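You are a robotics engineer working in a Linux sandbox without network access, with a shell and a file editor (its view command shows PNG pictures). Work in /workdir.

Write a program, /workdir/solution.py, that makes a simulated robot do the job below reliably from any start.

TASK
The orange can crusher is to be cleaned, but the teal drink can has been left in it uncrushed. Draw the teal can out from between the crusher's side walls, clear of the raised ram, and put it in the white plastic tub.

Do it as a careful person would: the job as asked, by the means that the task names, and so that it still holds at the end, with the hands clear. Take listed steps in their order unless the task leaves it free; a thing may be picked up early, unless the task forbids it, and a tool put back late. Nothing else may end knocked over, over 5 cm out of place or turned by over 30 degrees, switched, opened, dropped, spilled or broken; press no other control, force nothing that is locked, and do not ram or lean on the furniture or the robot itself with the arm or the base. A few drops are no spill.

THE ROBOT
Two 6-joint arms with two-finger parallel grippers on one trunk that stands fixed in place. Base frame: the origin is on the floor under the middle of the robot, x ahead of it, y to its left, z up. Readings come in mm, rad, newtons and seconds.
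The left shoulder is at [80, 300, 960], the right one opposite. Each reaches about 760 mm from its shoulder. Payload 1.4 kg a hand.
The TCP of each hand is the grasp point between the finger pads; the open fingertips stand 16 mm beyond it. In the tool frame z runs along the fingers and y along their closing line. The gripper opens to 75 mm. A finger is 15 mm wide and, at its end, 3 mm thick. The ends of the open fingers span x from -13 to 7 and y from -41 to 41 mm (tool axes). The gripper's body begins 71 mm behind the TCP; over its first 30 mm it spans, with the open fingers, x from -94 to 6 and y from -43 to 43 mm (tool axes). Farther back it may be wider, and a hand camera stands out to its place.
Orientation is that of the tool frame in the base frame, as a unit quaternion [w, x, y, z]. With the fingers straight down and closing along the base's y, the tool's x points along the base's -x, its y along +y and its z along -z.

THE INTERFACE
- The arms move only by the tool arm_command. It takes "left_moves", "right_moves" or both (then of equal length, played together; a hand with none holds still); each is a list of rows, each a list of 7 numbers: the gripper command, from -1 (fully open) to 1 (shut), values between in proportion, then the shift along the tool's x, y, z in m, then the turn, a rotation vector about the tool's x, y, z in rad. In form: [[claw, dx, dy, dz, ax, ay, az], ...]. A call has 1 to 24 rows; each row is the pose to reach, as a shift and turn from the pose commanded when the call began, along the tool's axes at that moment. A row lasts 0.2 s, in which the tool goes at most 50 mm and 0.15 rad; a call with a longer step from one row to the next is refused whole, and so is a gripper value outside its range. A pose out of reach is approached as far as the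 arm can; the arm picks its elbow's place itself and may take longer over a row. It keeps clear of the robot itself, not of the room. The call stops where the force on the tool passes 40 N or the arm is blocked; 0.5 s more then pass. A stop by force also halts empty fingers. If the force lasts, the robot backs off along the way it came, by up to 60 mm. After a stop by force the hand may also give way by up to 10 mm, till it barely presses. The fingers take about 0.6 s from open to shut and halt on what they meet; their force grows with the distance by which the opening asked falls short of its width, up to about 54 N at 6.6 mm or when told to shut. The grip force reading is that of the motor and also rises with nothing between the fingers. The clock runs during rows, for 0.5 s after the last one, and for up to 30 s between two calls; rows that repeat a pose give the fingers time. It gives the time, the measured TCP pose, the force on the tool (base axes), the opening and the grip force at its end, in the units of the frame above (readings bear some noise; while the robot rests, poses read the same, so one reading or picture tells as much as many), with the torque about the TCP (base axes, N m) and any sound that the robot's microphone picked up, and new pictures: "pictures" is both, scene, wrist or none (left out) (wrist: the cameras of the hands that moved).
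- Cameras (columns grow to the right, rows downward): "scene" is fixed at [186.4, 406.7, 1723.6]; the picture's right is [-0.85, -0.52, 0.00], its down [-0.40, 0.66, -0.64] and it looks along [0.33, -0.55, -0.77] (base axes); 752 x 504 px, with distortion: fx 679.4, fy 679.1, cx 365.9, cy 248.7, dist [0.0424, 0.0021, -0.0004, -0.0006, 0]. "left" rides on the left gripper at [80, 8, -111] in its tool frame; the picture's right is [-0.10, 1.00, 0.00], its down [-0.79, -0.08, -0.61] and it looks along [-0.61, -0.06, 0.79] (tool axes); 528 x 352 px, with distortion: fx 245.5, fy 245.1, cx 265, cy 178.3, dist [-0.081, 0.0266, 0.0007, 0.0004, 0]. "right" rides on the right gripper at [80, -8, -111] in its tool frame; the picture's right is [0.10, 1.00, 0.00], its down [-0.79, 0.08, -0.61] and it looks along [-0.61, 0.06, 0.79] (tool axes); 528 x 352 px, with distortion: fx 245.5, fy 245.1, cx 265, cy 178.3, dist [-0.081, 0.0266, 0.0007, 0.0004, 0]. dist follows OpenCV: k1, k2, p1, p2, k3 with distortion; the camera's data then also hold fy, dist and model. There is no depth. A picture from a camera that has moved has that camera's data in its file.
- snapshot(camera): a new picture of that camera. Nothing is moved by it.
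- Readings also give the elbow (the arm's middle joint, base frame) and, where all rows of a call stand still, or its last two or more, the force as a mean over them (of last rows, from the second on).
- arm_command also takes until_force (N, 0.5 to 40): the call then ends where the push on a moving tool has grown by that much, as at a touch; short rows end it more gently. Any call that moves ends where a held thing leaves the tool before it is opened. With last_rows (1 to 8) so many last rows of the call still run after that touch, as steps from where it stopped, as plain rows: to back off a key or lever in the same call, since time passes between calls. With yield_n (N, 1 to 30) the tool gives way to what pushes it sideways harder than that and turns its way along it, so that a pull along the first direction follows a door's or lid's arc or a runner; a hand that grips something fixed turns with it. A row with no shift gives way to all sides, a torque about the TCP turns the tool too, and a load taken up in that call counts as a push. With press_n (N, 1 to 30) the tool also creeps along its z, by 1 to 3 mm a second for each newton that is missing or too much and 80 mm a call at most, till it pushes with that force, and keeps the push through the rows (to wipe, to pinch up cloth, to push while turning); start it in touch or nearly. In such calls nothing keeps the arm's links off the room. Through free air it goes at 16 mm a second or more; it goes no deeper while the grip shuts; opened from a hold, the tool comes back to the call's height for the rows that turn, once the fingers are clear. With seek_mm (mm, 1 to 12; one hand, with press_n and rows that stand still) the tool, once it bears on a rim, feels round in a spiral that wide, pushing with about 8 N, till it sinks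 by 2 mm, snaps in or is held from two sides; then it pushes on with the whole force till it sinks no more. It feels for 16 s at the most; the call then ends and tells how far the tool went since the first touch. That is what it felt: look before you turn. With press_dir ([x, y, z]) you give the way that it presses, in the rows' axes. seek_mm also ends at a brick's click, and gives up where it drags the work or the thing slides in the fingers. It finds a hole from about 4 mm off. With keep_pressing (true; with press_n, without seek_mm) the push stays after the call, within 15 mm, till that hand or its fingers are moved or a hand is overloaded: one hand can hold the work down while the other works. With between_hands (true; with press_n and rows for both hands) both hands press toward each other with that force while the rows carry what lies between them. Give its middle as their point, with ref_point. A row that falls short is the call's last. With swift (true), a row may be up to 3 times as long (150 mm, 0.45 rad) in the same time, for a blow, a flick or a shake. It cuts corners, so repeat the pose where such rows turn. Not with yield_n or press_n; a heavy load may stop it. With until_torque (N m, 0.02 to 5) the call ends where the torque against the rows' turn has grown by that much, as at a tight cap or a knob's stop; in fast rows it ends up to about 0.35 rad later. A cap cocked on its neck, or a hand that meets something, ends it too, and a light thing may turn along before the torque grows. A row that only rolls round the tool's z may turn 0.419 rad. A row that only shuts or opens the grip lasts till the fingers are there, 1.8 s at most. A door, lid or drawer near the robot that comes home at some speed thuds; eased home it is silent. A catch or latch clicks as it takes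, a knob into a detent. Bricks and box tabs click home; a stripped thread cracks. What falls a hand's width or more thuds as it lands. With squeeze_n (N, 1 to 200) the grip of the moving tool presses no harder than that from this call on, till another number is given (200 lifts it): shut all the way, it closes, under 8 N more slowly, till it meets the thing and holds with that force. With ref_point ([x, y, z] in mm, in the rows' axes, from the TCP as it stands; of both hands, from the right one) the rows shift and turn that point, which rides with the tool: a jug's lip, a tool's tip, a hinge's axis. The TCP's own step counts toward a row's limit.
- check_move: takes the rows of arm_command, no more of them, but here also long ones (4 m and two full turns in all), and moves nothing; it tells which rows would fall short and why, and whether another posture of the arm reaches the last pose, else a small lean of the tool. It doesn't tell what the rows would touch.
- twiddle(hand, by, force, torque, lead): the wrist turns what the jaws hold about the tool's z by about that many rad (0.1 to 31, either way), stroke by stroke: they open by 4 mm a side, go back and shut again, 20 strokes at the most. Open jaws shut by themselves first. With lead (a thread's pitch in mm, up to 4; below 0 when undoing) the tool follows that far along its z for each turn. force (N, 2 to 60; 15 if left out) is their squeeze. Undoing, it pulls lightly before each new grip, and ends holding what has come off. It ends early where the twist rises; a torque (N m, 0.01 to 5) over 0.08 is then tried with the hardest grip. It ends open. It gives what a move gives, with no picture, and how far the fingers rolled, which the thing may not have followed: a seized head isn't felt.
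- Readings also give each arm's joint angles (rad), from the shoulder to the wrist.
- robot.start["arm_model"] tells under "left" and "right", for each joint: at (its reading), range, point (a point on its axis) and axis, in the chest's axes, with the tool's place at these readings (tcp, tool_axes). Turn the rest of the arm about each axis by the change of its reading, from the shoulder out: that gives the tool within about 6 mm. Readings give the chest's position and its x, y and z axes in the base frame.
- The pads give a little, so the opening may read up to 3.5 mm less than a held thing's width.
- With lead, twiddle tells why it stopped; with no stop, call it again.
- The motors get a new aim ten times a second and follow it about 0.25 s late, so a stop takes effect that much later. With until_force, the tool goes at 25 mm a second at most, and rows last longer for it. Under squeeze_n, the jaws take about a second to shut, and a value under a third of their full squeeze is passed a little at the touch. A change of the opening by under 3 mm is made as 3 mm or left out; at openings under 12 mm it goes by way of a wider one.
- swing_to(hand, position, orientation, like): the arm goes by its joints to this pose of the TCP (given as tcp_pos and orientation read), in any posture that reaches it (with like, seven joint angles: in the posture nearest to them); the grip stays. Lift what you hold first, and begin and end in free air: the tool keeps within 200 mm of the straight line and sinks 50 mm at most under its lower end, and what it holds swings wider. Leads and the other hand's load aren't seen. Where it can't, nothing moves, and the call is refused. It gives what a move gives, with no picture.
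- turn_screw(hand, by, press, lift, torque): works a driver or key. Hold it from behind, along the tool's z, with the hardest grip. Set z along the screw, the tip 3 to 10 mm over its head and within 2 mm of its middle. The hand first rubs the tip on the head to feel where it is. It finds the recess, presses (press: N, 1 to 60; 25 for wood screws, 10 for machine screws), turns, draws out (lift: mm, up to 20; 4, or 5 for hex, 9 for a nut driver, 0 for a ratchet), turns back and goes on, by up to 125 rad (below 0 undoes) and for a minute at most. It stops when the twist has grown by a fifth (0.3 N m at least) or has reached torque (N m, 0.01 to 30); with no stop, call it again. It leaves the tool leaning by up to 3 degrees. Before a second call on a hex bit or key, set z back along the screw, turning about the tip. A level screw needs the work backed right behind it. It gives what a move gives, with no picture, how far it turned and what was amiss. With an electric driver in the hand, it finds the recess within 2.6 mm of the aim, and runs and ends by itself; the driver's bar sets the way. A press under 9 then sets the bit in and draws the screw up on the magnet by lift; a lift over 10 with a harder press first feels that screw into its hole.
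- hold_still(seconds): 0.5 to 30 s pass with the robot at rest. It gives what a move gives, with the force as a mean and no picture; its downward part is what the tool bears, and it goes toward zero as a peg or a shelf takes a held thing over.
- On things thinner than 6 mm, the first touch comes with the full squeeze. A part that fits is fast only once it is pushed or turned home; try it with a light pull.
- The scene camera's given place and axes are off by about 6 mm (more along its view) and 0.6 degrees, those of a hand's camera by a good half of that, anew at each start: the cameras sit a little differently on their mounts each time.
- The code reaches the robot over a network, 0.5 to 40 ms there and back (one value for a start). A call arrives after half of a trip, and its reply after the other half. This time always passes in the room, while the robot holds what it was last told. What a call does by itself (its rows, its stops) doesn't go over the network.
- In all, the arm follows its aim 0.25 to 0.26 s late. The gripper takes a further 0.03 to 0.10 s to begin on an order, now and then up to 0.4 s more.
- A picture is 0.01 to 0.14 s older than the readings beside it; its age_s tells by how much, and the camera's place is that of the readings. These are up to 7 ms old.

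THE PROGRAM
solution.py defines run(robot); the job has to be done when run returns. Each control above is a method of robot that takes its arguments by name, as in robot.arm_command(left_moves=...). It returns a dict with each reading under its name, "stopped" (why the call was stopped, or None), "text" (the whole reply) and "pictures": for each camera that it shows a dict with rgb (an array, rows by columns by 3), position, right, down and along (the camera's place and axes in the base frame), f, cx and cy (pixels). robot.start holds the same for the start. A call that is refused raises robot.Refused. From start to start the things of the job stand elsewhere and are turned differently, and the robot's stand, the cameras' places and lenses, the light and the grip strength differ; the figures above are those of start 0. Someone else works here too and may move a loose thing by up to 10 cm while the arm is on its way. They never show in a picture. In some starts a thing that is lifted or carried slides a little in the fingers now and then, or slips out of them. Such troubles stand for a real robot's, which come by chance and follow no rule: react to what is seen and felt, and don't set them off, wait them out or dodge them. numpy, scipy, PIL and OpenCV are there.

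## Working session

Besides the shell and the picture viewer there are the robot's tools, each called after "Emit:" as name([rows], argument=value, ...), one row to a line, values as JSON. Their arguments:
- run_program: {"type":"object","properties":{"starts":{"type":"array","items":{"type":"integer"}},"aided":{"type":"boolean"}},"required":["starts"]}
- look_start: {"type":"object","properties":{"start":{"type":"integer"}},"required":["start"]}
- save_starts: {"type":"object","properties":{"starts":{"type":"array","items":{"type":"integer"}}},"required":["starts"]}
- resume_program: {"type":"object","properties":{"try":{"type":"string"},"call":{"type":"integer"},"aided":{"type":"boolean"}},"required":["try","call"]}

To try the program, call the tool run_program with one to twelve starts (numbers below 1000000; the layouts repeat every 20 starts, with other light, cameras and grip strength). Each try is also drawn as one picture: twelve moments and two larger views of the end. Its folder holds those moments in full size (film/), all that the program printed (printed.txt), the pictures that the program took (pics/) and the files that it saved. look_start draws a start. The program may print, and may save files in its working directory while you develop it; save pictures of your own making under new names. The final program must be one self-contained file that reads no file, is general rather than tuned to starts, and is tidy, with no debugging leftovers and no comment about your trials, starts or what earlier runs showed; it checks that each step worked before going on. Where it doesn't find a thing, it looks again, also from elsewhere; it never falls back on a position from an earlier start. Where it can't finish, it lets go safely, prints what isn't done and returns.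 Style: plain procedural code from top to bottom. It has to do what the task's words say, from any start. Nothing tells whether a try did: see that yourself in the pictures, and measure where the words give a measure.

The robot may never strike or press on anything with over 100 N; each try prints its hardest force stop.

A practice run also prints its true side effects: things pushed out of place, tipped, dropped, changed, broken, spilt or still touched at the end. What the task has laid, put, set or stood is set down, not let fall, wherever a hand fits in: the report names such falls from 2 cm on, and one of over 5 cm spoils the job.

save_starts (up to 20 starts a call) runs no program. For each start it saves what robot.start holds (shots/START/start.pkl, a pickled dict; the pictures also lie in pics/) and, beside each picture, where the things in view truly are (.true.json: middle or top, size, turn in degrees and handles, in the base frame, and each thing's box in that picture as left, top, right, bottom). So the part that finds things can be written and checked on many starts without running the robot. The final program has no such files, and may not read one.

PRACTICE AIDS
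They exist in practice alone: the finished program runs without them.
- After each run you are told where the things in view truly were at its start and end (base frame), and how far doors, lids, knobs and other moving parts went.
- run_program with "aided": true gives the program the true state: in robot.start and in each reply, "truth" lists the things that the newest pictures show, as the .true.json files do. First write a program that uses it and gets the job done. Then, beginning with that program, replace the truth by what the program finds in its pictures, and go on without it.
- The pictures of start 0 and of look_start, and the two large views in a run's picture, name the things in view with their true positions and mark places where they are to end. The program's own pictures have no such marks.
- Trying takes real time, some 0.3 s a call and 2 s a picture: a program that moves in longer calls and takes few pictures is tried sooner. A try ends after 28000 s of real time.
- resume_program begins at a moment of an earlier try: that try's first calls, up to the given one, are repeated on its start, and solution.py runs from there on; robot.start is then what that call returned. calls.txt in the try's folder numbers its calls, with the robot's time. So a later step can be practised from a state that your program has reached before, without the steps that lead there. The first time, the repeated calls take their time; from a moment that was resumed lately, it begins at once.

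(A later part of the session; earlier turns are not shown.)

View /workdir/dev/m2.png

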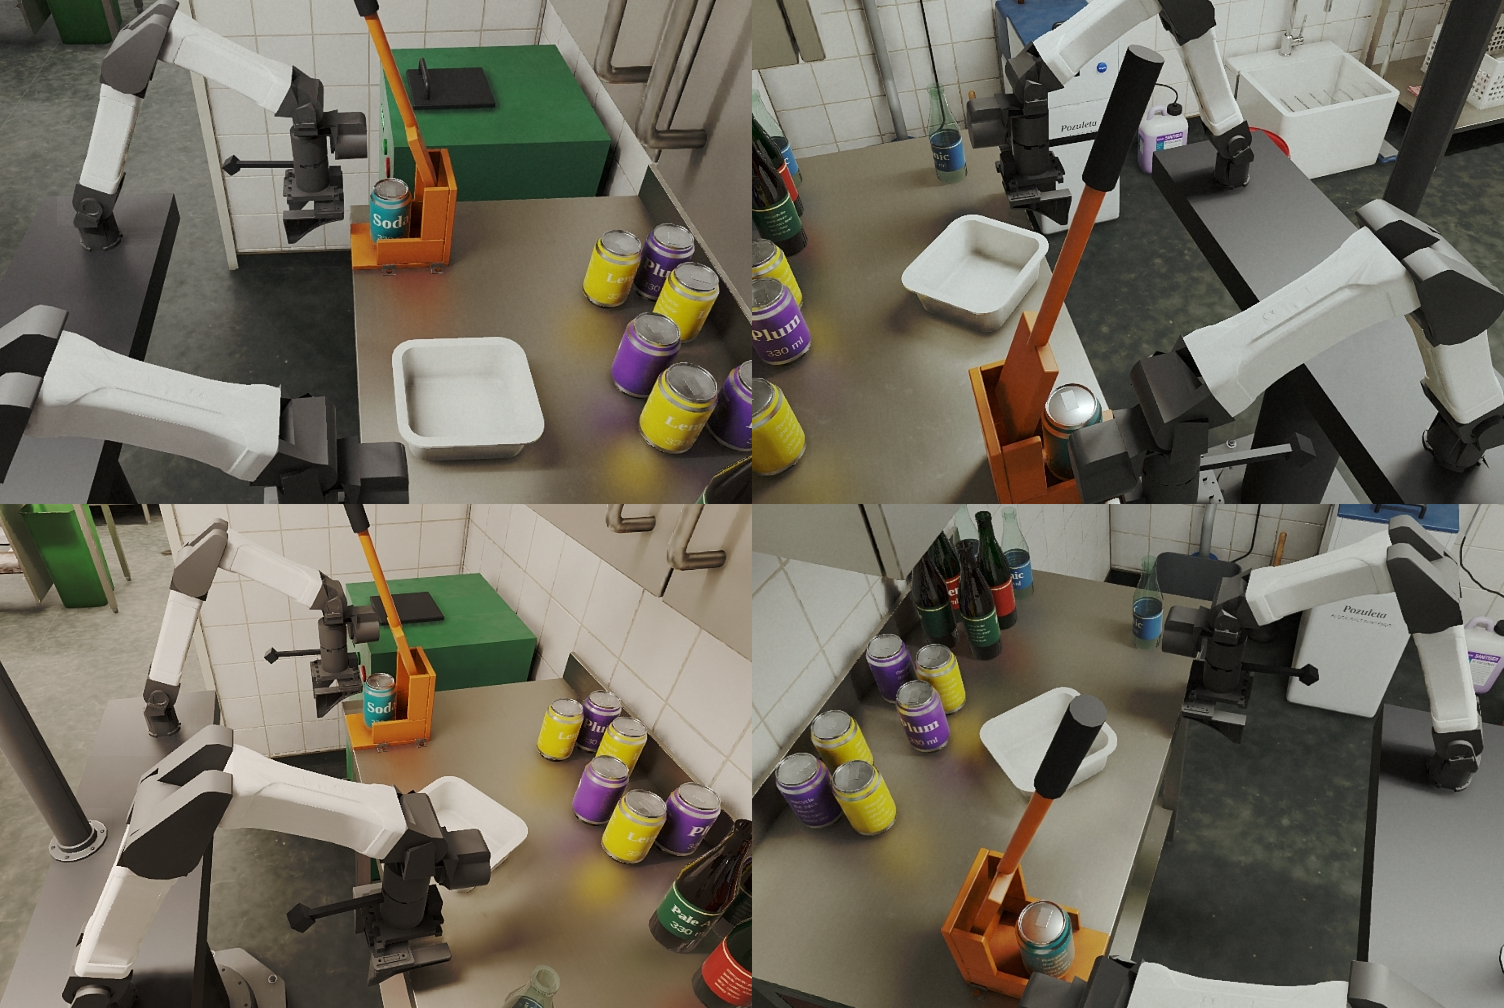

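View /workdir/dev/m3.png

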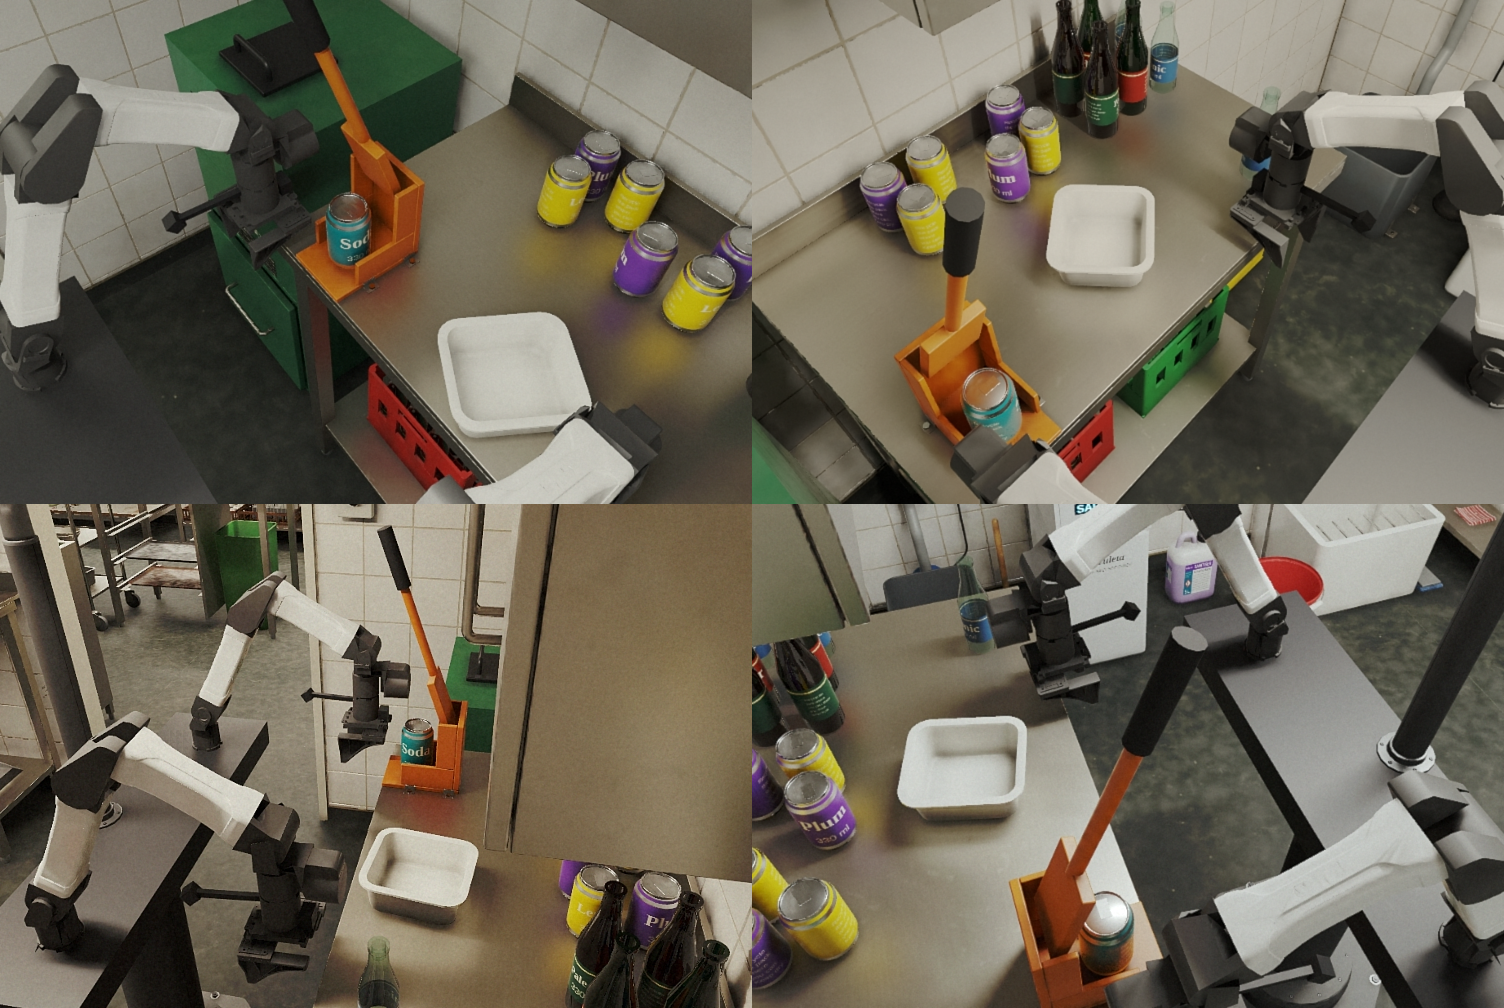

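View /workdir/dev/m4.png

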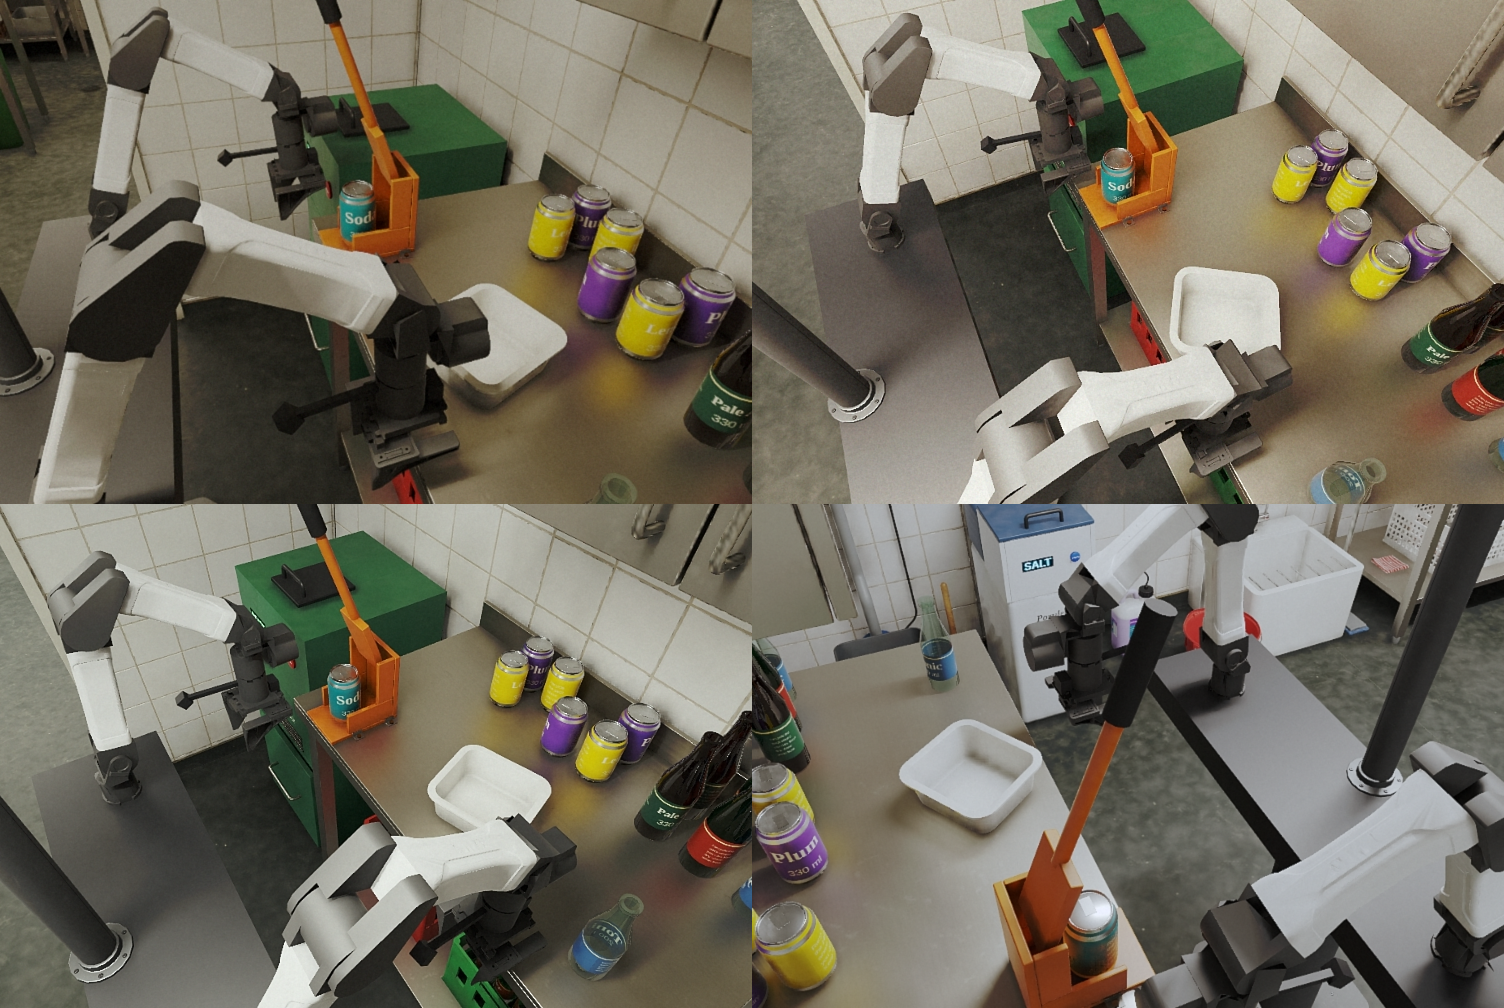

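```bash
cd /workdir; cat > dev/lib.py <<'EOF'
import pickle, json, numpy as np, cv2
from PIL import Image
def load(i):
    s=pickle.load(open(f'/workdir/shots/{i}/start.pkl','rb'))
    T={}
    for c in ['scene','left','right']:
        for t in json.load(open(f'/workdir/shots/{i}/pics/000_{c}.true.json'))['things']: T.setdefault(t['name'],t)
    return s,T
def loadpic(path):
    p=json.load(open(path[:-4]+'.json'))
    for k in ('position','right','down','along','dist'): p[k]=np.array(p[k],float)
    p['rgb']=np.array(Image.open(path).convert('RGB'))
    return p
def project(p,P):
    P=np.asarray(P,float)
    d=P-p['position']; z=d@p['along']; x=d@p['right']/z; y=d@p['down']/z
    k1,k2,p1,p2,k3=p['dist']; r=x*x+y*y; g=1+k1*r+k2*r*r+k3*r**3
    return np.stack([p['f']*(x*g+2*p1*x*y+p2*(r+2*x*x))+p['cx'],p['fy']*(y*g+p1*(r+2*y*y)+2*p2*x*y)+p['cy']],-1)
def ray(p,uv):
    K=np.array([[p['f'],0,p['cx']],[0,p['fy'],p['cy']],[0,0,1]])
    n=cv2.undistortPoints(np.asarray(uv,float).reshape(-1,1,2),K,np.asarray(p['dist'],float)).reshape(-1,2)
    return n[:,:1]*p['right']+n[:,1:]*p['down']+p['along']
def onplane(p,uv,axis,val):
    r=ray(p,uv); t=(val-p['position'][axis])/r[:,axis]
    return p['position']+r*t[:,None]
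def crop(rgb,box,k,grid=20):
    l,t,r,b=box
    im=cv2.resize(np.ascontiguousarray(rgb[t:b,l:r]),None,fx=k,fy=k,interpolation=cv2.INTER_CUBIC)
    if grid:
        for u in range((l//grid+1)*grid,r,grid):
            cv2.line(im,(int((u-l+.5)*k),0),(int((u-l+.5)*k),8),(0,255,255),1); cv2.putText(im,str(u),(int((u-l)*k)-10,20),0,0.35,(0,255,255),1)
        for v in range((t//grid+1)*grid,b,grid):
            cv2.line(im,(0,int((v-t+.5)*k)),(8,int((v-t+.5)*k)),(0,255,255),1); cv2.putText(im,str(v),(10,int((v-t)*k)+5),0,0.35,(0,255,255),1)
    return im
EOF
python3 -c "
import sys; sys.path.insert(0,'dev')
from lib import *
s,T=load(8); a=crop(s['pictures']['scene']['rgb'],(210,70,470,290),3)
s,T=load(12); b=crop(s['pictures']['scene']['rgb'],(210,90,470,310),3)
Image.fromarray(np.hstack([a,b])).save('dev/a.png')
"
```

```text
(no output)
```

View /workdir/dev/a.png

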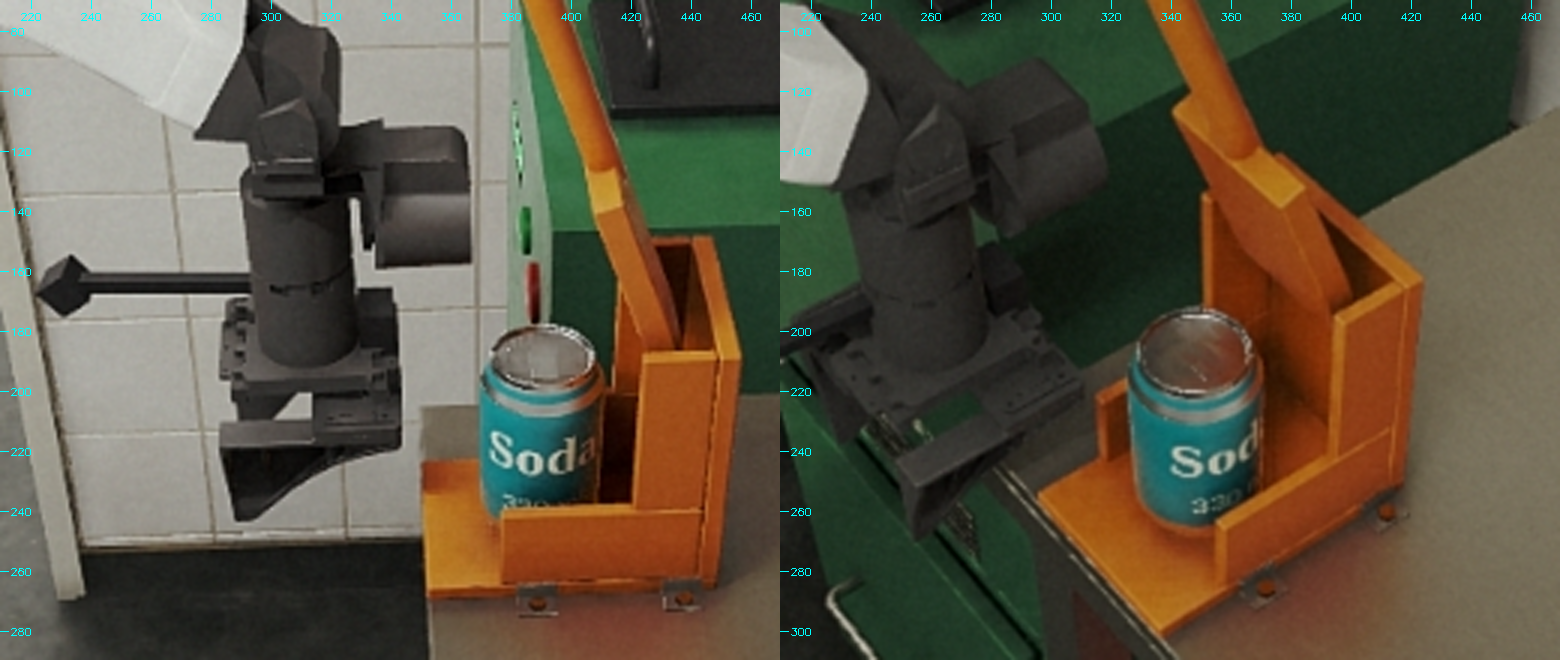

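```bash
cd /workdir; python3 -c "
import sys; sys.path.insert(0,'dev')
from lib import *
np.set_printoptions(precision=0,suppress=True)
s,T=load(8); p=s['pictures']['scene']
def P(x,y): return [210+(x+.5)/3-.5,70+(y+.5)/3-.5]
c=np.array([565,230,890])
print('can top',onplane(p,[P(544,358)],2,1005)-c)
print('plate',onplane(p,[P(425,590),P(423,462),P(502,583)],2,890)-c)
y=onplane(p,[P(425,590)],2,890)[0,1]
print('wall',onplane(p,[P(502,512),P(502,583),P(635,510),P(642,362),P(740,360),P(716,585)],1,y)-c)
print('ram',onplane(p,[P(595,210),P(622,207),P(655,350)],1,y+18)-c)
s,T=load(12); p=s['pictures']['scene']
def P(x,y): return [210+(x-780+.5)/3-.5,90+(y+.5)/3-.5]
c=np.array([515,180,890])
print('can top',onplane(p,[P(1195,351)],2,1005)-c)
print('plate',onplane(p,[P(1163,630),P(1038,494),P(1226,587),P(1100,460)],2,890)-c)
y=onplane(p,[P(1163,630)],2,890)[0,1]
print('wall',onplane(p,[P(1226,530),P(1345,322),P(1424,280),P(1330,458)],1,y)-c)
"
cat > dev/kin.py <<'EOF'
import numpy as np
from scipy.spatial.transform import Rotation as Ro
from scipy.optimize import least_squares
def fk(m,q,chest=np.array([0,0,960.])):
    R=np.eye(3); t=np.zeros(3); pts=[]
    for a,p,d in zip(m['axis'],m['point'],np.array(q)-m['at']):
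        a=np.array(a,float); p=np.array(p,float)
        pts.append(R@p+t+chest)
        if a@a<.5: continue
        Q=Ro.from_rotvec(a/np.linalg.norm(a)*d).as_matrix()
        t=t+R@(p-Q@p); R=R@Q
    return R@np.array(m['tcp'])+t+chest, R@np.array(m['tool_axes']).T, np.array(pts)
def tool(yaw,pitch):
    return Ro.from_euler('ZY',[yaw,np.pi-pitch]).as_matrix()
def ik(m,p,R,q0=None):
    idx=[0,1,3,4,5,6]; rg=np.array(m['range'])[idx]
    q=np.array(m['at'] if q0 is None else q0,float)
    def f(x):
        q[idx]=x; a,B,_=fk(m,q)
        return np.r_[a-p,200*Ro.from_matrix(B@R.T).as_rotvec()]
    r=least_squares(f,np.clip(q[idx],rg[:,0]+1e-3,rg[:,1]-1e-3),bounds=(rg[:,0],rg[:,1]))
    q[idx]=r.x
    return q,np.linalg.norm(r.fun)
EOF
python3 -c "
import sys; sys.path.insert(0,'dev')
from lib import *; from kin import *
np.set_printoptions(precision=2,suppress=True,linewidth=150)
s,T=load(0); m=s['arm_model']['left']
print(tool(0,0)); print(tool(0,np.radians(75)))
for pitch in (45,60,70,75,80):
  for p in ([330,180,975],[415,180,975],[515,180,975],[565,130,975]):
    q,e=ik(m,np.array(p),tool(0,np.radians(pitch))); print(pitch,p,q,round(e,1),fk(m,q)[2][3:5].round().tolist())
  for r in range(600,800,5):
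    a=-0.7; q,e=ik(m,np.array([60+r*np.cos(a),300+r*np.sin(a),975]),tool(a,np.radians(pitch)))
    if e>0.5: print('rmax',r-5,qq); break
    qq=q.copy()
"
```

```text
can top [[ -3.   8. 115.]]
plate [[-69. -45.   0.]
 [-67.  65.   0.]
 [-27. -41.   0.]]
wall [[-28. -45.  54.]
 [-27. -45.   3.]
 [ 43. -45.  53.]
 [ 41. -45. 150.]
 [ 90. -45. 149.]
 [ 90. -45.  -3.]]
ram [[ 16. -27. 227.]
 [ 29. -27. 228.]
 [ 50. -27. 144.]]
can top [[ -0.  -5. 115.]]
plate [[-64. -59.   0.]
 [-64.  50.   0.]
 [-23. -58.   0.]
 [-26.  48.   0.]]
wall [[-24. -59.  50.]
 [ 46. -59. 151.]
 [ 94. -59. 148.]
 [ 41. -59.  56.]]
[[-1.  0.  0.]
 [ 0.  1.  0.]
 [-0.  0. -1.]]
[[-0.26  0.    0.97]
 [ 0.    1.    0.  ]
 [-0.97  0.   -0.26]]
45 [330, 180, 975] [ 0.58 -0.39  0.    2.29  0.54  1.97  0.43] 0.0 [[-6.0, 343.0, 1205.0], [204.0, 206.0, 1180.0]]
45 [415, 180, 975] [ 0.42 -0.09  0.    2.08  0.41  1.86  0.31] 0.0 [[56.0, 302.0, 1223.0], [283.0, 200.0, 1178.0]]
45 [515, 180, 975] [0.31 0.26 0.   1.7  0.42 1.79 0.23] 0.0 [[143.0, 273.0, 1215.0], [380.0, 196.0, 1177.0]]
45 [565, 130, 975] [0.39 0.51 0.   1.35 0.54 1.84 0.28] 0.0 [[199.0, 244.0, 1190.0], [432.0, 149.0, 1178.0]]
rmax 625 [0.7  1.04 0.   0.43 0.88 1.57 0.  ]
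60 [330, 180, 975] [ 0.68 -0.55  0.    2.54  0.22  2.15  0.39] 0.0 [[-31.0, 374.0, 1186.0], [162.0, 217.0, 1140.0]]
60 [415, 180, 975] [ 0.48 -0.22  0.    2.36  0.01  1.98  0.25] 0.0 [[25.0, 318.0, 1217.0], [238.0, 208.0, 1137.0]]
60 [515, 180, 975] [ 0.35  0.13  0.    2.03 -0.04  1.87  0.18] 0.0 [[111.0, 282.0, 1222.0], [334.0, 201.0, 1135.0]]
60 [565, 130, 975] [0.42 0.37 0.   1.73 0.04 1.93 0.22] 0.0 [[165.0, 254.0, 1207.0], [386.0, 155.0, 1136.0]]
rmax 690 [0.7  1.14 0.   0.43 0.53 1.57 0.  ]
70 [330, 180, 975] [ 0.75 -0.62  0.    2.71 -0.06  2.27  0.31] 0.0 [[-37.0, 390.0, 1175.0], [140.0, 225.0, 1106.0]]
70 [415, 180, 975] [ 0.51 -0.26  0.    2.54 -0.31  2.05  0.19] 0.0 [[18.0, 324.0, 1215.0], [214.0, 213.0, 1102.0]]
70 [515, 180, 975] [ 0.37  0.1   0.    2.22 -0.38  1.91  0.13] 0.0 [[104.0, 283.0, 1223.0], [309.0, 205.0, 1100.0]]
70 [565, 130, 975] [ 0.44  0.33  0.    1.93 -0.3   1.98  0.16] 0.0 [[156.0, 255.0, 1210.0], [362.0, 159.0, 1101.0]]
rmax 725 [0.7  1.19 0.   0.45 0.27 1.57 0.  ]
75 [330, 180, 975] [ 0.78 -0.63  0.    2.79 -0.23  2.32  0.25] 0.0 [[-36.0, 396.0, 1173.0], [132.0, 229.0, 1087.0]]
75 [415, 180, 975] [ 0.53 -0.26  0.    2.62 -0.49  2.08  0.15] 0.0 [[20.0, 324.0, 1215.0], [205.0, 216.0, 1082.0]]
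75 [515, 180, 975] [ 0.37  0.11  0.    2.3  -0.56  1.93  0.1 ] 0.0 [[105.0, 282.0, 1222.0], [300.0, 206.0, 1081.0]]
75 [565, 130, 975] [ 0.45  0.33  0.    2.01 -0.48  2.    0.12] 0.0 [[156.0, 254.0, 1210.0], [352.0, 161.0, 1082.0]]
rmax 740 [0.7  1.23 0.   0.45 0.15 1.57 0.  ]
80 [330, 180, 975] [ 0.81 -0.62  0.    2.88 -0.44  2.37  0.18] 0.0 [[-32.0, 397.0, 1175.0], [125.0, 232.0, 1066.0]]
80 [415, 180, 975] [ 0.54 -0.23  0.    2.7  -0.7   2.1   0.1 ] 0.0 [[27.0, 320.0, 1217.0], [197.0, 217.0, 1062.0]]
80 [515, 180, 975] [ 0.38  0.13  0.    2.37 -0.74  1.95  0.07] 0.0 [[111.0, 279.0, 1222.0], [291.0, 207.0, 1061.0]]
80 [565, 130, 975] [ 0.45  0.35  0.    2.08 -0.67  2.02  0.08] 0.0 [[159.0, 252.0, 1208.0], [344.0, 162.0, 1061.0]]
rmax 755 [0.7  1.34 0.   0.32 0.09 1.57 0.  ]
```

```bash
cd /workdir; cat > solution.py <<'EOF'
import numpy as np
from scipy.spatial.transform import Rotation as Ro
np.set_printoptions(precision=1, suppress=True, linewidth=160)
S = {}
def tool(yaw, pitch):
    return Ro.from_euler('ZY', [yaw, np.pi - pitch]).as_matrix()
def pose(hand):
    r = S['r']
    return np.array(r[hand + '_tcp_pos']), Ro.from_quat(np.roll(r[hand + '_orientation'], -1)).as_matrix()
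def move(robot, hand, p, R, claw, step=35, tag='', **kw):
    p0, R0 = pose(hand)
    d = R0.T @ (np.array(p) - p0); a = Ro.from_matrix(R0.T @ R).as_rotvec()
    n = int(max(1, np.ceil(np.linalg.norm(d) / step), np.ceil(np.linalg.norm(a) / 0.11)))
    rows = [[claw, *(d * k / n / 1000), *(a * k / n)] for k in range(1, n + 1)]
    S['r'] = r = robot.arm_command(**{hand + '_moves': [[float(v) for v in x] for x in rows]}, **kw)
    p1, R1 = pose(hand)
    can = [(t['centre'], t['tilt']) for t in r.get('truth', []) if 'drink can' in t['name']] if kw.get('pictures') else ''
    print(tag, r['time'], 'at', p1, 'err', p1 - p, np.degrees(Ro.from_matrix(R1 @ R.T).as_rotvec()), 'F', r[hand + '_wrist_force'], r[hand + '_grip_width'], r[hand + '_gripper_force'], r['stopped'], can)
    return r
def run(robot):
    S['r'] = robot.start
    print(robot.start['truth'] if not isinstance(robot.start['truth'], list) else [t['name'] for t in robot.start['truth']])
    T = {t['name']: t for t in robot.start['truth']}
    c = np.array(T['empty drink can']['centre']); c[2] = 972
    move(robot, 'right', [270, -480, 930], tool(-0.7, 0.2), -1, tag='park')
    move(robot, 'left', [330, 300, 960], tool(0, np.radians(40)), -1, tag='back')
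    R = tool(0, np.radians(70))
    move(robot, 'left', c - [150, 0, 0], R, -1, tag='view')
    move(robot, 'left', c - [150, 0, 0], R, -1, tag='view', pictures='both')
    move(robot, 'left', c - [110, 0, 0], R, -1, tag='110', pictures='wrist')
    move(robot, 'left', c - [70, 0, 0], R, -1, tag='70', pictures='wrist')
    for dy in (2, 4, 6, 8, 6, 4, 2, 0):
        move(robot, 'left', c - [70, dy, 0], R, -1, tag='70 %d' % dy, pictures='wrist')
    print(S['r']['text'])
EOF
```

```text
(no output)
```

Emit:
run_program(starts=[0,8], aided=true)

```text
start 0: the program ran to its end; ended at 14 s after 14 calls; force stops 0; side effects: none; picture: runs/002_start0/film.png
truly, at the start (base frame, mm): empty drink can middle [515.0, 180.0, 947.0], turned 0.0 degrees; food tub middle [545.0, -135.0, 912.0], turned -64.0 degrees; empty tonic bottle middle [550.0, -451.0, 970.0], turned 118.0 degrees; bottle crusher stop button middle [536.0, 500.0, 820.0], slid to -0.0 (shut 0.0, open 4.0); bottle crusher crush button middle [536.0, 580.0, 820.0], slid to -0.0 (shut 0.0, open 4.0); can crusher lever middle [524.0, 180.0, 1168.0], turned to -0.0 degrees (shut 0.0, open 95.0); empty ale bottle middle [828.0, -346.0, 992.0], turned -28.0 degrees
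truly, at the end (base frame, mm): empty drink can middle [515.0, 180.0, 947.0], turned 0.0 degrees; food tub middle [545.0, -135.0, 912.0], turned -64.0 degrees; can crusher lever middle [524.0, 180.0, 1168.0], turned to -0.0 degrees (shut 0.0, open 95.0); empty tonic bottle middle [550.0, -451.0, 970.0], turned 118.0 degrees; empty drink can middle [840.0, 45.0, 937.0], turned 23.0 degrees
truly, parts that move: bottle crusher stop button slides from 0 (shut) to 4 (open) mm: -0 at the start, -0 to -0 on the way, -0 at the end; bottle crusher crush button slides from 0 (shut) to 4 (open) mm: -0 at the start, -0 to -0 on the way, -0 at the end; can crusher lever turns from 0 (shut) to 95 (open) degrees: -0 at the start, -0 to -0 on the way, -0 at the end
1, 1.4, 1.1] 75.1 0.1 None 
view 6.2 at [365.8 180.6 970.8] err [ 0.8  0.6 -1.2] [ 0.2 -0.3  0.4] F [-3.0, -0.3, -0.8] 75.1 0.0 None [([515.0, 180.0, 947.0], 0)]
110 7.1 at [403.6 182.7 966.7] err [-1.4  2.7 -5.3] [0.5 0.6 0.1] F [-4.4, 1.3, -0.5] 75.1 0.1 None [([515.0, 180.0, 947.0], 0)]
70 8.0 at [443.4 180.2 972. ] err [-1.6  0.2  0. ] [0.2 0.2 0.4] F [-3.9, 0.9, 0.2] 75.1 0.1 None [([515.0, 180.0, 947.0], 0), ([840.0, 45.0, 937.0], 0)]
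70 2 8.8 at [445.1 178.7 972. ] err [0.1 0.7 0. ] [ 0.  -0.   0.2] F [-3.6, 0.7, 0.1] 75.1 0.0 None [([515.0, 180.0, 947.0], 0), ([840.0, 45.0, 937.0], 0)]
70 4 9.5 at [445.7 176.4 971.7] err [ 0.7  0.4 -0.3] [ 0.1 -0.  -0.2] F [-3.5, 2.2, -0.5] 75.1 0.1 None [([515.0, 180.0, 947.0], 0), ([840.0, 45.0, 937.0], 0)]
70 6 10.2 at [445.3 173.1 972.3] err [ 0.3 -0.9  0.3] [ 0.1 -0.  -0.6] F [-2.1, 2.2, 0.5] 75.1 0.0 None [([515.0, 180.0, 947.0], 0), ([840.0, 45.0, 937.0], 0)]
70 8 11.0 at [445.5 170.5 974.4] err [ 0.5 -1.5  2.4] [-0.6 -0.4  0. ] F [-2.6, 2.3, -1.7] 75.1 0.0 None [([515.0, 180.0, 947.0], 0), ([840.0, 45.0, 937.0], 0)]
70 6 11.7 at [445.8 173.  973.4] err [ 0.8 -1.   1.4] [-0.3 -0.   0.1] F [-1.0, -0.8, 0.2] 75.1 0.1 None [([515.0, 180.0, 947.0], 0), ([840.0, 45.0, 937.0], 0)]
70 4 12.4 at [446.1 174.8 973.3] err [ 1.1 -1.2  1.3] [ 0.3 -0.   0. ] F [1.1, -0.4, -0.2] 75.1 0.1 None [([515.0, 180.0, 947.0], 0), ([840.0, 45.0, 937.0], 0)]
70 2 13.2 at [445.7 178.3 970.6] err [ 0.7  0.3 -1.4] [0.3 0.3 0.1] F [5.3, -3.8, -0.8] 75.1 0.1 None [([515.0, 180.0, 947.0], 0), ([840.0, 45.0, 937.0], 0)]
70 0 13.9 at [445.6 180.8 972.7] err [0.6 0.8 0.7] [-0.1 -0.   0.3] F [1.5, -3.0, 2.7] 75.1 0.0 None [([515.0, 180.0, 947.0], 0), ([840.0, 45.0, 937.0], 0)]
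time: 13.9
left_tcp_pos: [445.6, 180.8, 972.7]
left_orientation: [0.574, -0.003, 0.819, 0.001]
left_wrist_force: [1.5, -3.0, 2.7]
left_moment: [0.11, 0.11, 0.05]
left_grip_width: 75.1
left_gripper_force: 0.0
left_joint angles: [0.457, -0.14, 0.0, 2.461, -0.365, 2.004, 0.169]
left_elbow: [45.0, 306.8, 1220.9]
right_tcp_pos: [266.2, -479.4, 930.6]
right_orientation: [0.09, 0.343, 0.934, -0.037]
right_wrist_force: [1.8, -1.5, 0.3]
right_moment: [-0.01, 0.05, -0.05]
right_grip_width: 75.1
right_gripper_force: 0.1
right_joint angles: [-0.712, 0.01, 0.0, 1.995, 0.941, 1.576, -0.007]
right_elbow: [76.8, -315.0, 1223.9]
left joints allow a turn about the tool's z of: [2.269, -1.92]
chest position: [0.0, 0.2, 960.1]
chest axes: [[1.0, 0.0, 0.0], [0.0, 1.0, 0.0], [0.0, 0.0, 1.0]]

start 8: the program ran to its end; ended at 14 s after 14 calls; force stops 0; side effects: none; picture: runs/002_start8/film.png
truly, at the start (base frame, mm): empty drink can middle [565.0, 230.0, 947.0], turned 0.0 degrees; food tub middle [633.0, -114.0, 912.0], turned 180.0 degrees; empty tonic bottle middle [600.0, -401.0, 970.0], turned 118.0 degrees; bottle crusher stop button middle [586.0, 550.0, 820.0], slid to -0.0 (shut 0.0, open 4.0); can crusher lever middle [574.0, 230.0, 1168.0], turned to -0.0 degrees (shut 0.0, open 95.0); bottle crusher crush button middle [586.0, 630.0, 820.0], slid to -0.0 (shut 0.0, open 4.0)
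truly, at the end (base frame, mm): empty drink can middle [565.0, 230.0, 947.0], turned 0.0 degrees; food tub middle [633.0, -114.0, 912.0], turned 180.0 degrees; can crusher lever middle [574.0, 230.0, 1168.0], turned to -0.0 degrees (shut 0.0, open 95.0); empty tonic bottle middle [600.0, -401.0, 970.0], turned 118.0 degrees; bottle crusher stop button middle [586.0, 550.0, 820.0], slid to -0.0 (shut 0.0, open 4.0); empty drink can middle [890.0, 95.0, 937.0], turned 23.0 degrees; bottle crusher crush button middle [586.0, 630.0, 820.0], slid to -0.0 (shut 0.0, open 4.0)
truly, parts that move: bottle crusher stop button slides from 0 (shut) to 4 (open) mm: -0 at the start, -0 to -0 on the way, -0 at the end; can crusher lever turns from 0 (shut) to 95 (open) degrees: -0 at the start, -0 to -0 on the way, -0 at the end; bottle crusher crush button slides from 0 (shut) to 4 (open) mm: -0 at the start, -0 to -0 on the way, -0 at the end
74.9 0.1 None 
view 6.2 at [414.8 230.2 971. ] err [-0.2  0.2 -1. ] [ 0.2 -0.  -0. ] F [-0.1, -0.5, 3.5] 74.9 0.1 None [([565.0, 230.0, 947.0], 0)]
110 7.2 at [449.6 229.2 965.3] err [-5.4 -0.8 -6.7] [ 0.1  0.8 -0.1] F [-6.1, 1.1, -1.3] 74.9 0.0 None [([565.0, 230.0, 947.0], 0)]
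70 8.1 at [495.4 228.6 973.9] err [ 0.4 -1.4  1.9] [-0.1 -0.   0.2] F [-4.4, 0.0, -0.2] 74.9 0.0 None [([565.0, 230.0, 947.0], 0), ([890.0, 95.0, 937.0], 0)]
70 2 8.9 at [495.8 228.2 973. ] err [0.8 0.2 1. ] [-0.1  0.1  0.1] F [-2.7, 0.3, 0.9] 74.9 0.1 None [([565.0, 230.0, 947.0], 0), ([890.0, 95.0, 937.0], 0)]
70 4 9.6 at [496.7 227.  975.1] err [1.7 1.  3.1] [ 0.1 -0.5 -0.2] F [-2.3, -0.4, 1.4] 74.9 0.1 None [([565.0, 230.0, 947.0], 0), ([890.0, 95.0, 937.0], 0)]
70 6 10.4 at [497.  224.6 971.8] err [ 2.   0.6 -0.2] [ 0.  -0.2 -0.3] F [-1.4, 1.3, 2.0] 74.9 0.1 None [([565.0, 230.0, 947.0], 0), ([890.0, 95.0, 937.0], 0)]
70 8 11.1 at [495.5 222.  971.4] err [ 0.5  0.  -0.6] [ 0.1 -0.2  0.1] F [0.5, 1.2, -0.7] 74.9 0.0 None [([565.0, 230.0, 947.0], 0), ([890.0, 95.0, 937.0], 0)]
70 6 11.8 at [496.1 222.4 971.5] err [ 1.1 -1.6 -0.5] [ 0.1 -0.2  0.1] F [0.7, -0.7, 0.2] 74.9 0.0 None [([565.0, 230.0, 947.0], 0), ([890.0, 95.0, 937.0], 0)]
70 4 12.6 at [495.7 225.  970.3] err [ 0.7 -1.  -1.7] [-0.3  0.1 -0. ] F [3.6, -2.4, -3.0] 74.9 0.0 None [([565.0, 230.0, 947.0], 0), ([890.0, 95.0, 937.0], 0)]
70 2 13.3 at [494.7 228.2 971.8] err [-0.3  0.2 -0.2] [-0.3  0.4  0.1] F [2.9, -1.9, -1.8] 74.9 0.1 None [([565.0, 230.0, 947.0], 0), ([890.0, 95.0, 937.0], 0)]
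70 0 14.1 at [494.6 230.3 971.6] err [-0.4  0.3 -0.4] [0.  0.4 0.2] F [2.4, -1.9, -0.4] 74.9 0.0 None [([565.0, 230.0, 947.0], 0), ([890.0, 95.0, 937.0], 0)]
time: 14.1
left_tcp_pos: [494.6, 230.3, 971.6]
left_orientation: [0.571, -0.001, 0.821, 0.001]
left_wrist_force: [2.4, -1.9, -0.4]
left_moment: [-0.04, -0.03, 0.01]
left_grip_width: 74.9
left_gripper_force: 0.0
left_joint angles: [0.234, -0.019, 0.0, 2.358, -0.405, 1.794, 0.084]
left_elbow: [75.0, 295.9, 1223.9]
right_tcp_pos: [270.9, -480.7, 927.7]
right_orientation: [0.088, 0.342, 0.935, -0.036]
right_wrist_force: [2.0, -1.1, -0.1]
right_moment: [-0.04, 0.05, -0.01]
right_grip_width: 74.9
right_gripper_force: 0.0
right_joint angles: [-0.703, 0.031, 0.0, 1.986, 0.932, 1.578, -0.003]
right_elbow: [82.0, -317.9, 1224.1]
left joints allow a turn about the tool's z of: [2.094, -1.92]
chest position: [0.0, -0.0, 959.9]
chest axes: [[1.0, 0.0, 0.0], [0.0, 1.0, 0.0], [0.0, 0.0, 1.0]]
```

```bash
cd /workdir; ls runs/002_start0 runs/002_start0/pics | head -70 | tr '\n' ' '; cat > dev/sheet.py <<'EOF'
import sys, numpy as np
from PIL import Image, ImageDraw
def sheet(paths,out,cols=3,w=528):
    ims=[]
    for p in paths:
        im=Image.open(p).convert('RGB'); im=im.resize((w,int(w*2/3))); ImageDraw.Draw(im).text((3,3),p.replace('runs/','').replace('/pics',''),fill=(0,255,255)); ims.append(np.array(im))
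    while len(ims)%cols: ims.append(np.zeros_like(ims[0]))
    Image.fromarray(np.vstack([np.hstack(ims[i:i+cols]) for i in range(0,len(ims),cols)])).save(out)
if __name__=='__main__': sheet(sys.argv[3:],'/workdir/dev/a.png',int(sys.argv[1]),int(sys.argv[2]))
EOF
python3 dev/sheet.py 3 528 $(ls runs/002_start0/pics/*left.png | sed -n 2,4p) $(ls runs/002_start8/pics/*left.png | sed -n 2,4p)
```

```text
runs/002_start0: calls.txt film film.png pics printed.txt solution.py  runs/002_start0/pics: 000_left.json 000_left.png 000_right.json 000_right.png 000_scene.json 000_scene.png 005_left.json 005_left.png 005_scene.json 005_scene.png 006_left.json 006_left.png 007_left.json 007_left.png 008_left.json 008_left.png 009_left.json 009_left.png 010_left.json 010_left.png 011_left.json 011_left.png 012_left.json 012_left.png 014_left.json 014_left.png 015_left.json 015_left.png 016_left.json 016_left.png 
```

View /workdir/dev/a.png

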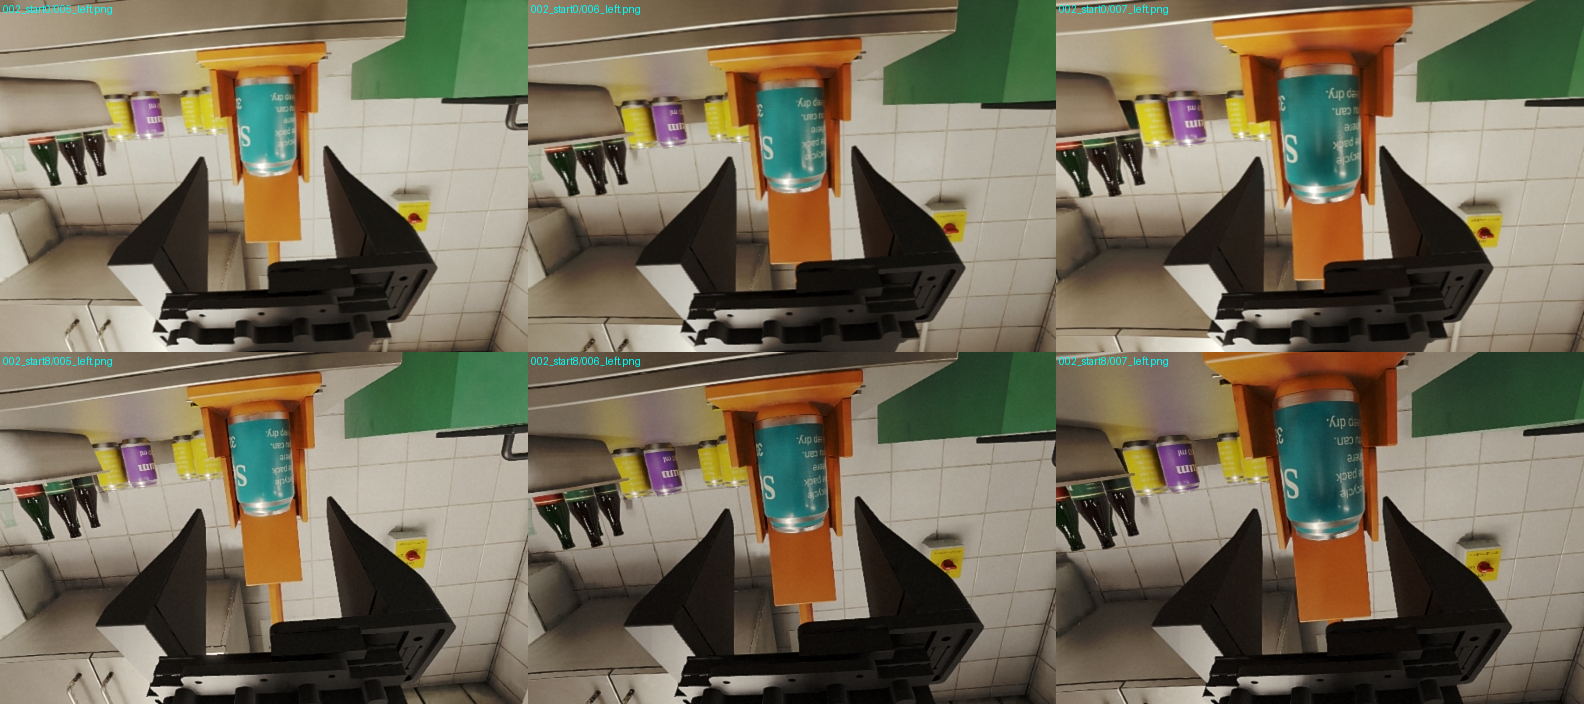

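```bash
cd /workdir; python3 -c "
import sys; sys.path.insert(0,'dev')
from lib import *
p=loadpic('runs/002_start0/pics/007_left.png'); a=crop(p['rgb'],(170,20,360,230),4)
p=loadpic('runs/002_start8/pics/007_left.png'); b=crop(p['rgb'],(170,20,360,230),4)
Image.fromarray(np.hstack([a,b])).save('dev/a.png')
for i in range(20):
    s,T=load(i); p=s['pictures']['scene']; hsv=cv2.cvtColor(p['rgb'],cv2.COLOR_RGB2HSV_FULL).astype(float)
    hsv[...,0]*=360/256
    l,t,r,b=T['empty drink can']['box']; w=hsv[t:b,l:r].reshape(-1,3); w=w[(w[:,0]>140)&(w[:,0]<230)&(w[:,1]>70)]
    print(i,len(w),np.percentile(w,[5,50,95],axis=0).T.round().tolist())
"
```

```text
0 552 [[149.0, 169.0, 174.0], [77.0, 132.0, 185.0], [52.0, 114.0, 141.0]]
1 1157 [[155.0, 173.0, 179.0], [77.0, 132.0, 205.0], [59.0, 117.0, 147.0]]
2 706 [[165.0, 177.0, 180.0], [82.0, 177.0, 217.0], [49.0, 107.0, 126.0]]
3 419 [[145.0, 165.0, 174.0], [74.0, 122.0, 190.0], [59.0, 104.0, 136.0]]
4 1251 [[155.0, 174.0, 180.0], [74.0, 133.0, 216.0], [63.0, 122.0, 144.0]]
5 1122 [[163.0, 180.0, 183.0], [83.0, 163.0, 220.0], [30.0, 94.0, 124.0]]
6 1244 [[162.0, 176.0, 179.0], [80.0, 151.0, 213.0], [80.0, 140.0, 153.0]]
7 111 [[142.0, 167.0, 173.0], [74.0, 101.0, 130.0], [47.0, 102.0, 142.0]]
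8 926 [[166.0, 180.0, 184.0], [81.0, 165.0, 216.0], [38.0, 115.0, 144.0]]
9 153 [[144.0, 160.0, 179.0], [72.0, 87.0, 109.0], [29.0, 39.0, 135.0]]
10 626 [[158.0, 174.0, 177.0], [81.0, 161.0, 207.0], [53.0, 131.0, 153.0]]
11 471 [[152.0, 172.0, 180.0], [76.0, 119.0, 170.0], [49.0, 86.0, 140.0]]
12 1180 [[163.0, 177.0, 181.0], [80.0, 153.0, 218.0], [49.0, 101.0, 121.0]]
13 665 [[156.0, 173.0, 177.0], [77.0, 136.0, 190.0], [72.0, 132.0, 146.0]]
14 453 [[150.0, 169.0, 176.0], [80.0, 154.0, 206.0], [34.0, 102.0, 140.0]]
15 110 [[144.0, 173.0, 179.0], [72.0, 91.0, 115.0], [42.0, 76.0, 134.0]]
16 793 [[155.0, 172.0, 176.0], [83.0, 171.0, 215.0], [46.0, 119.0, 139.0]]
17 627 [[158.0, 174.0, 178.0], [80.0, 146.0, 201.0], [64.0, 138.0, 159.0]]
18 728 [[160.0, 177.0, 180.0], [82.0, 169.0, 215.0], [52.0, 118.0, 151.0]]
19 212 [[152.0, 167.0, 181.0], [72.0, 86.0, 109.0], [43.0, 64.0, 121.0]]
```

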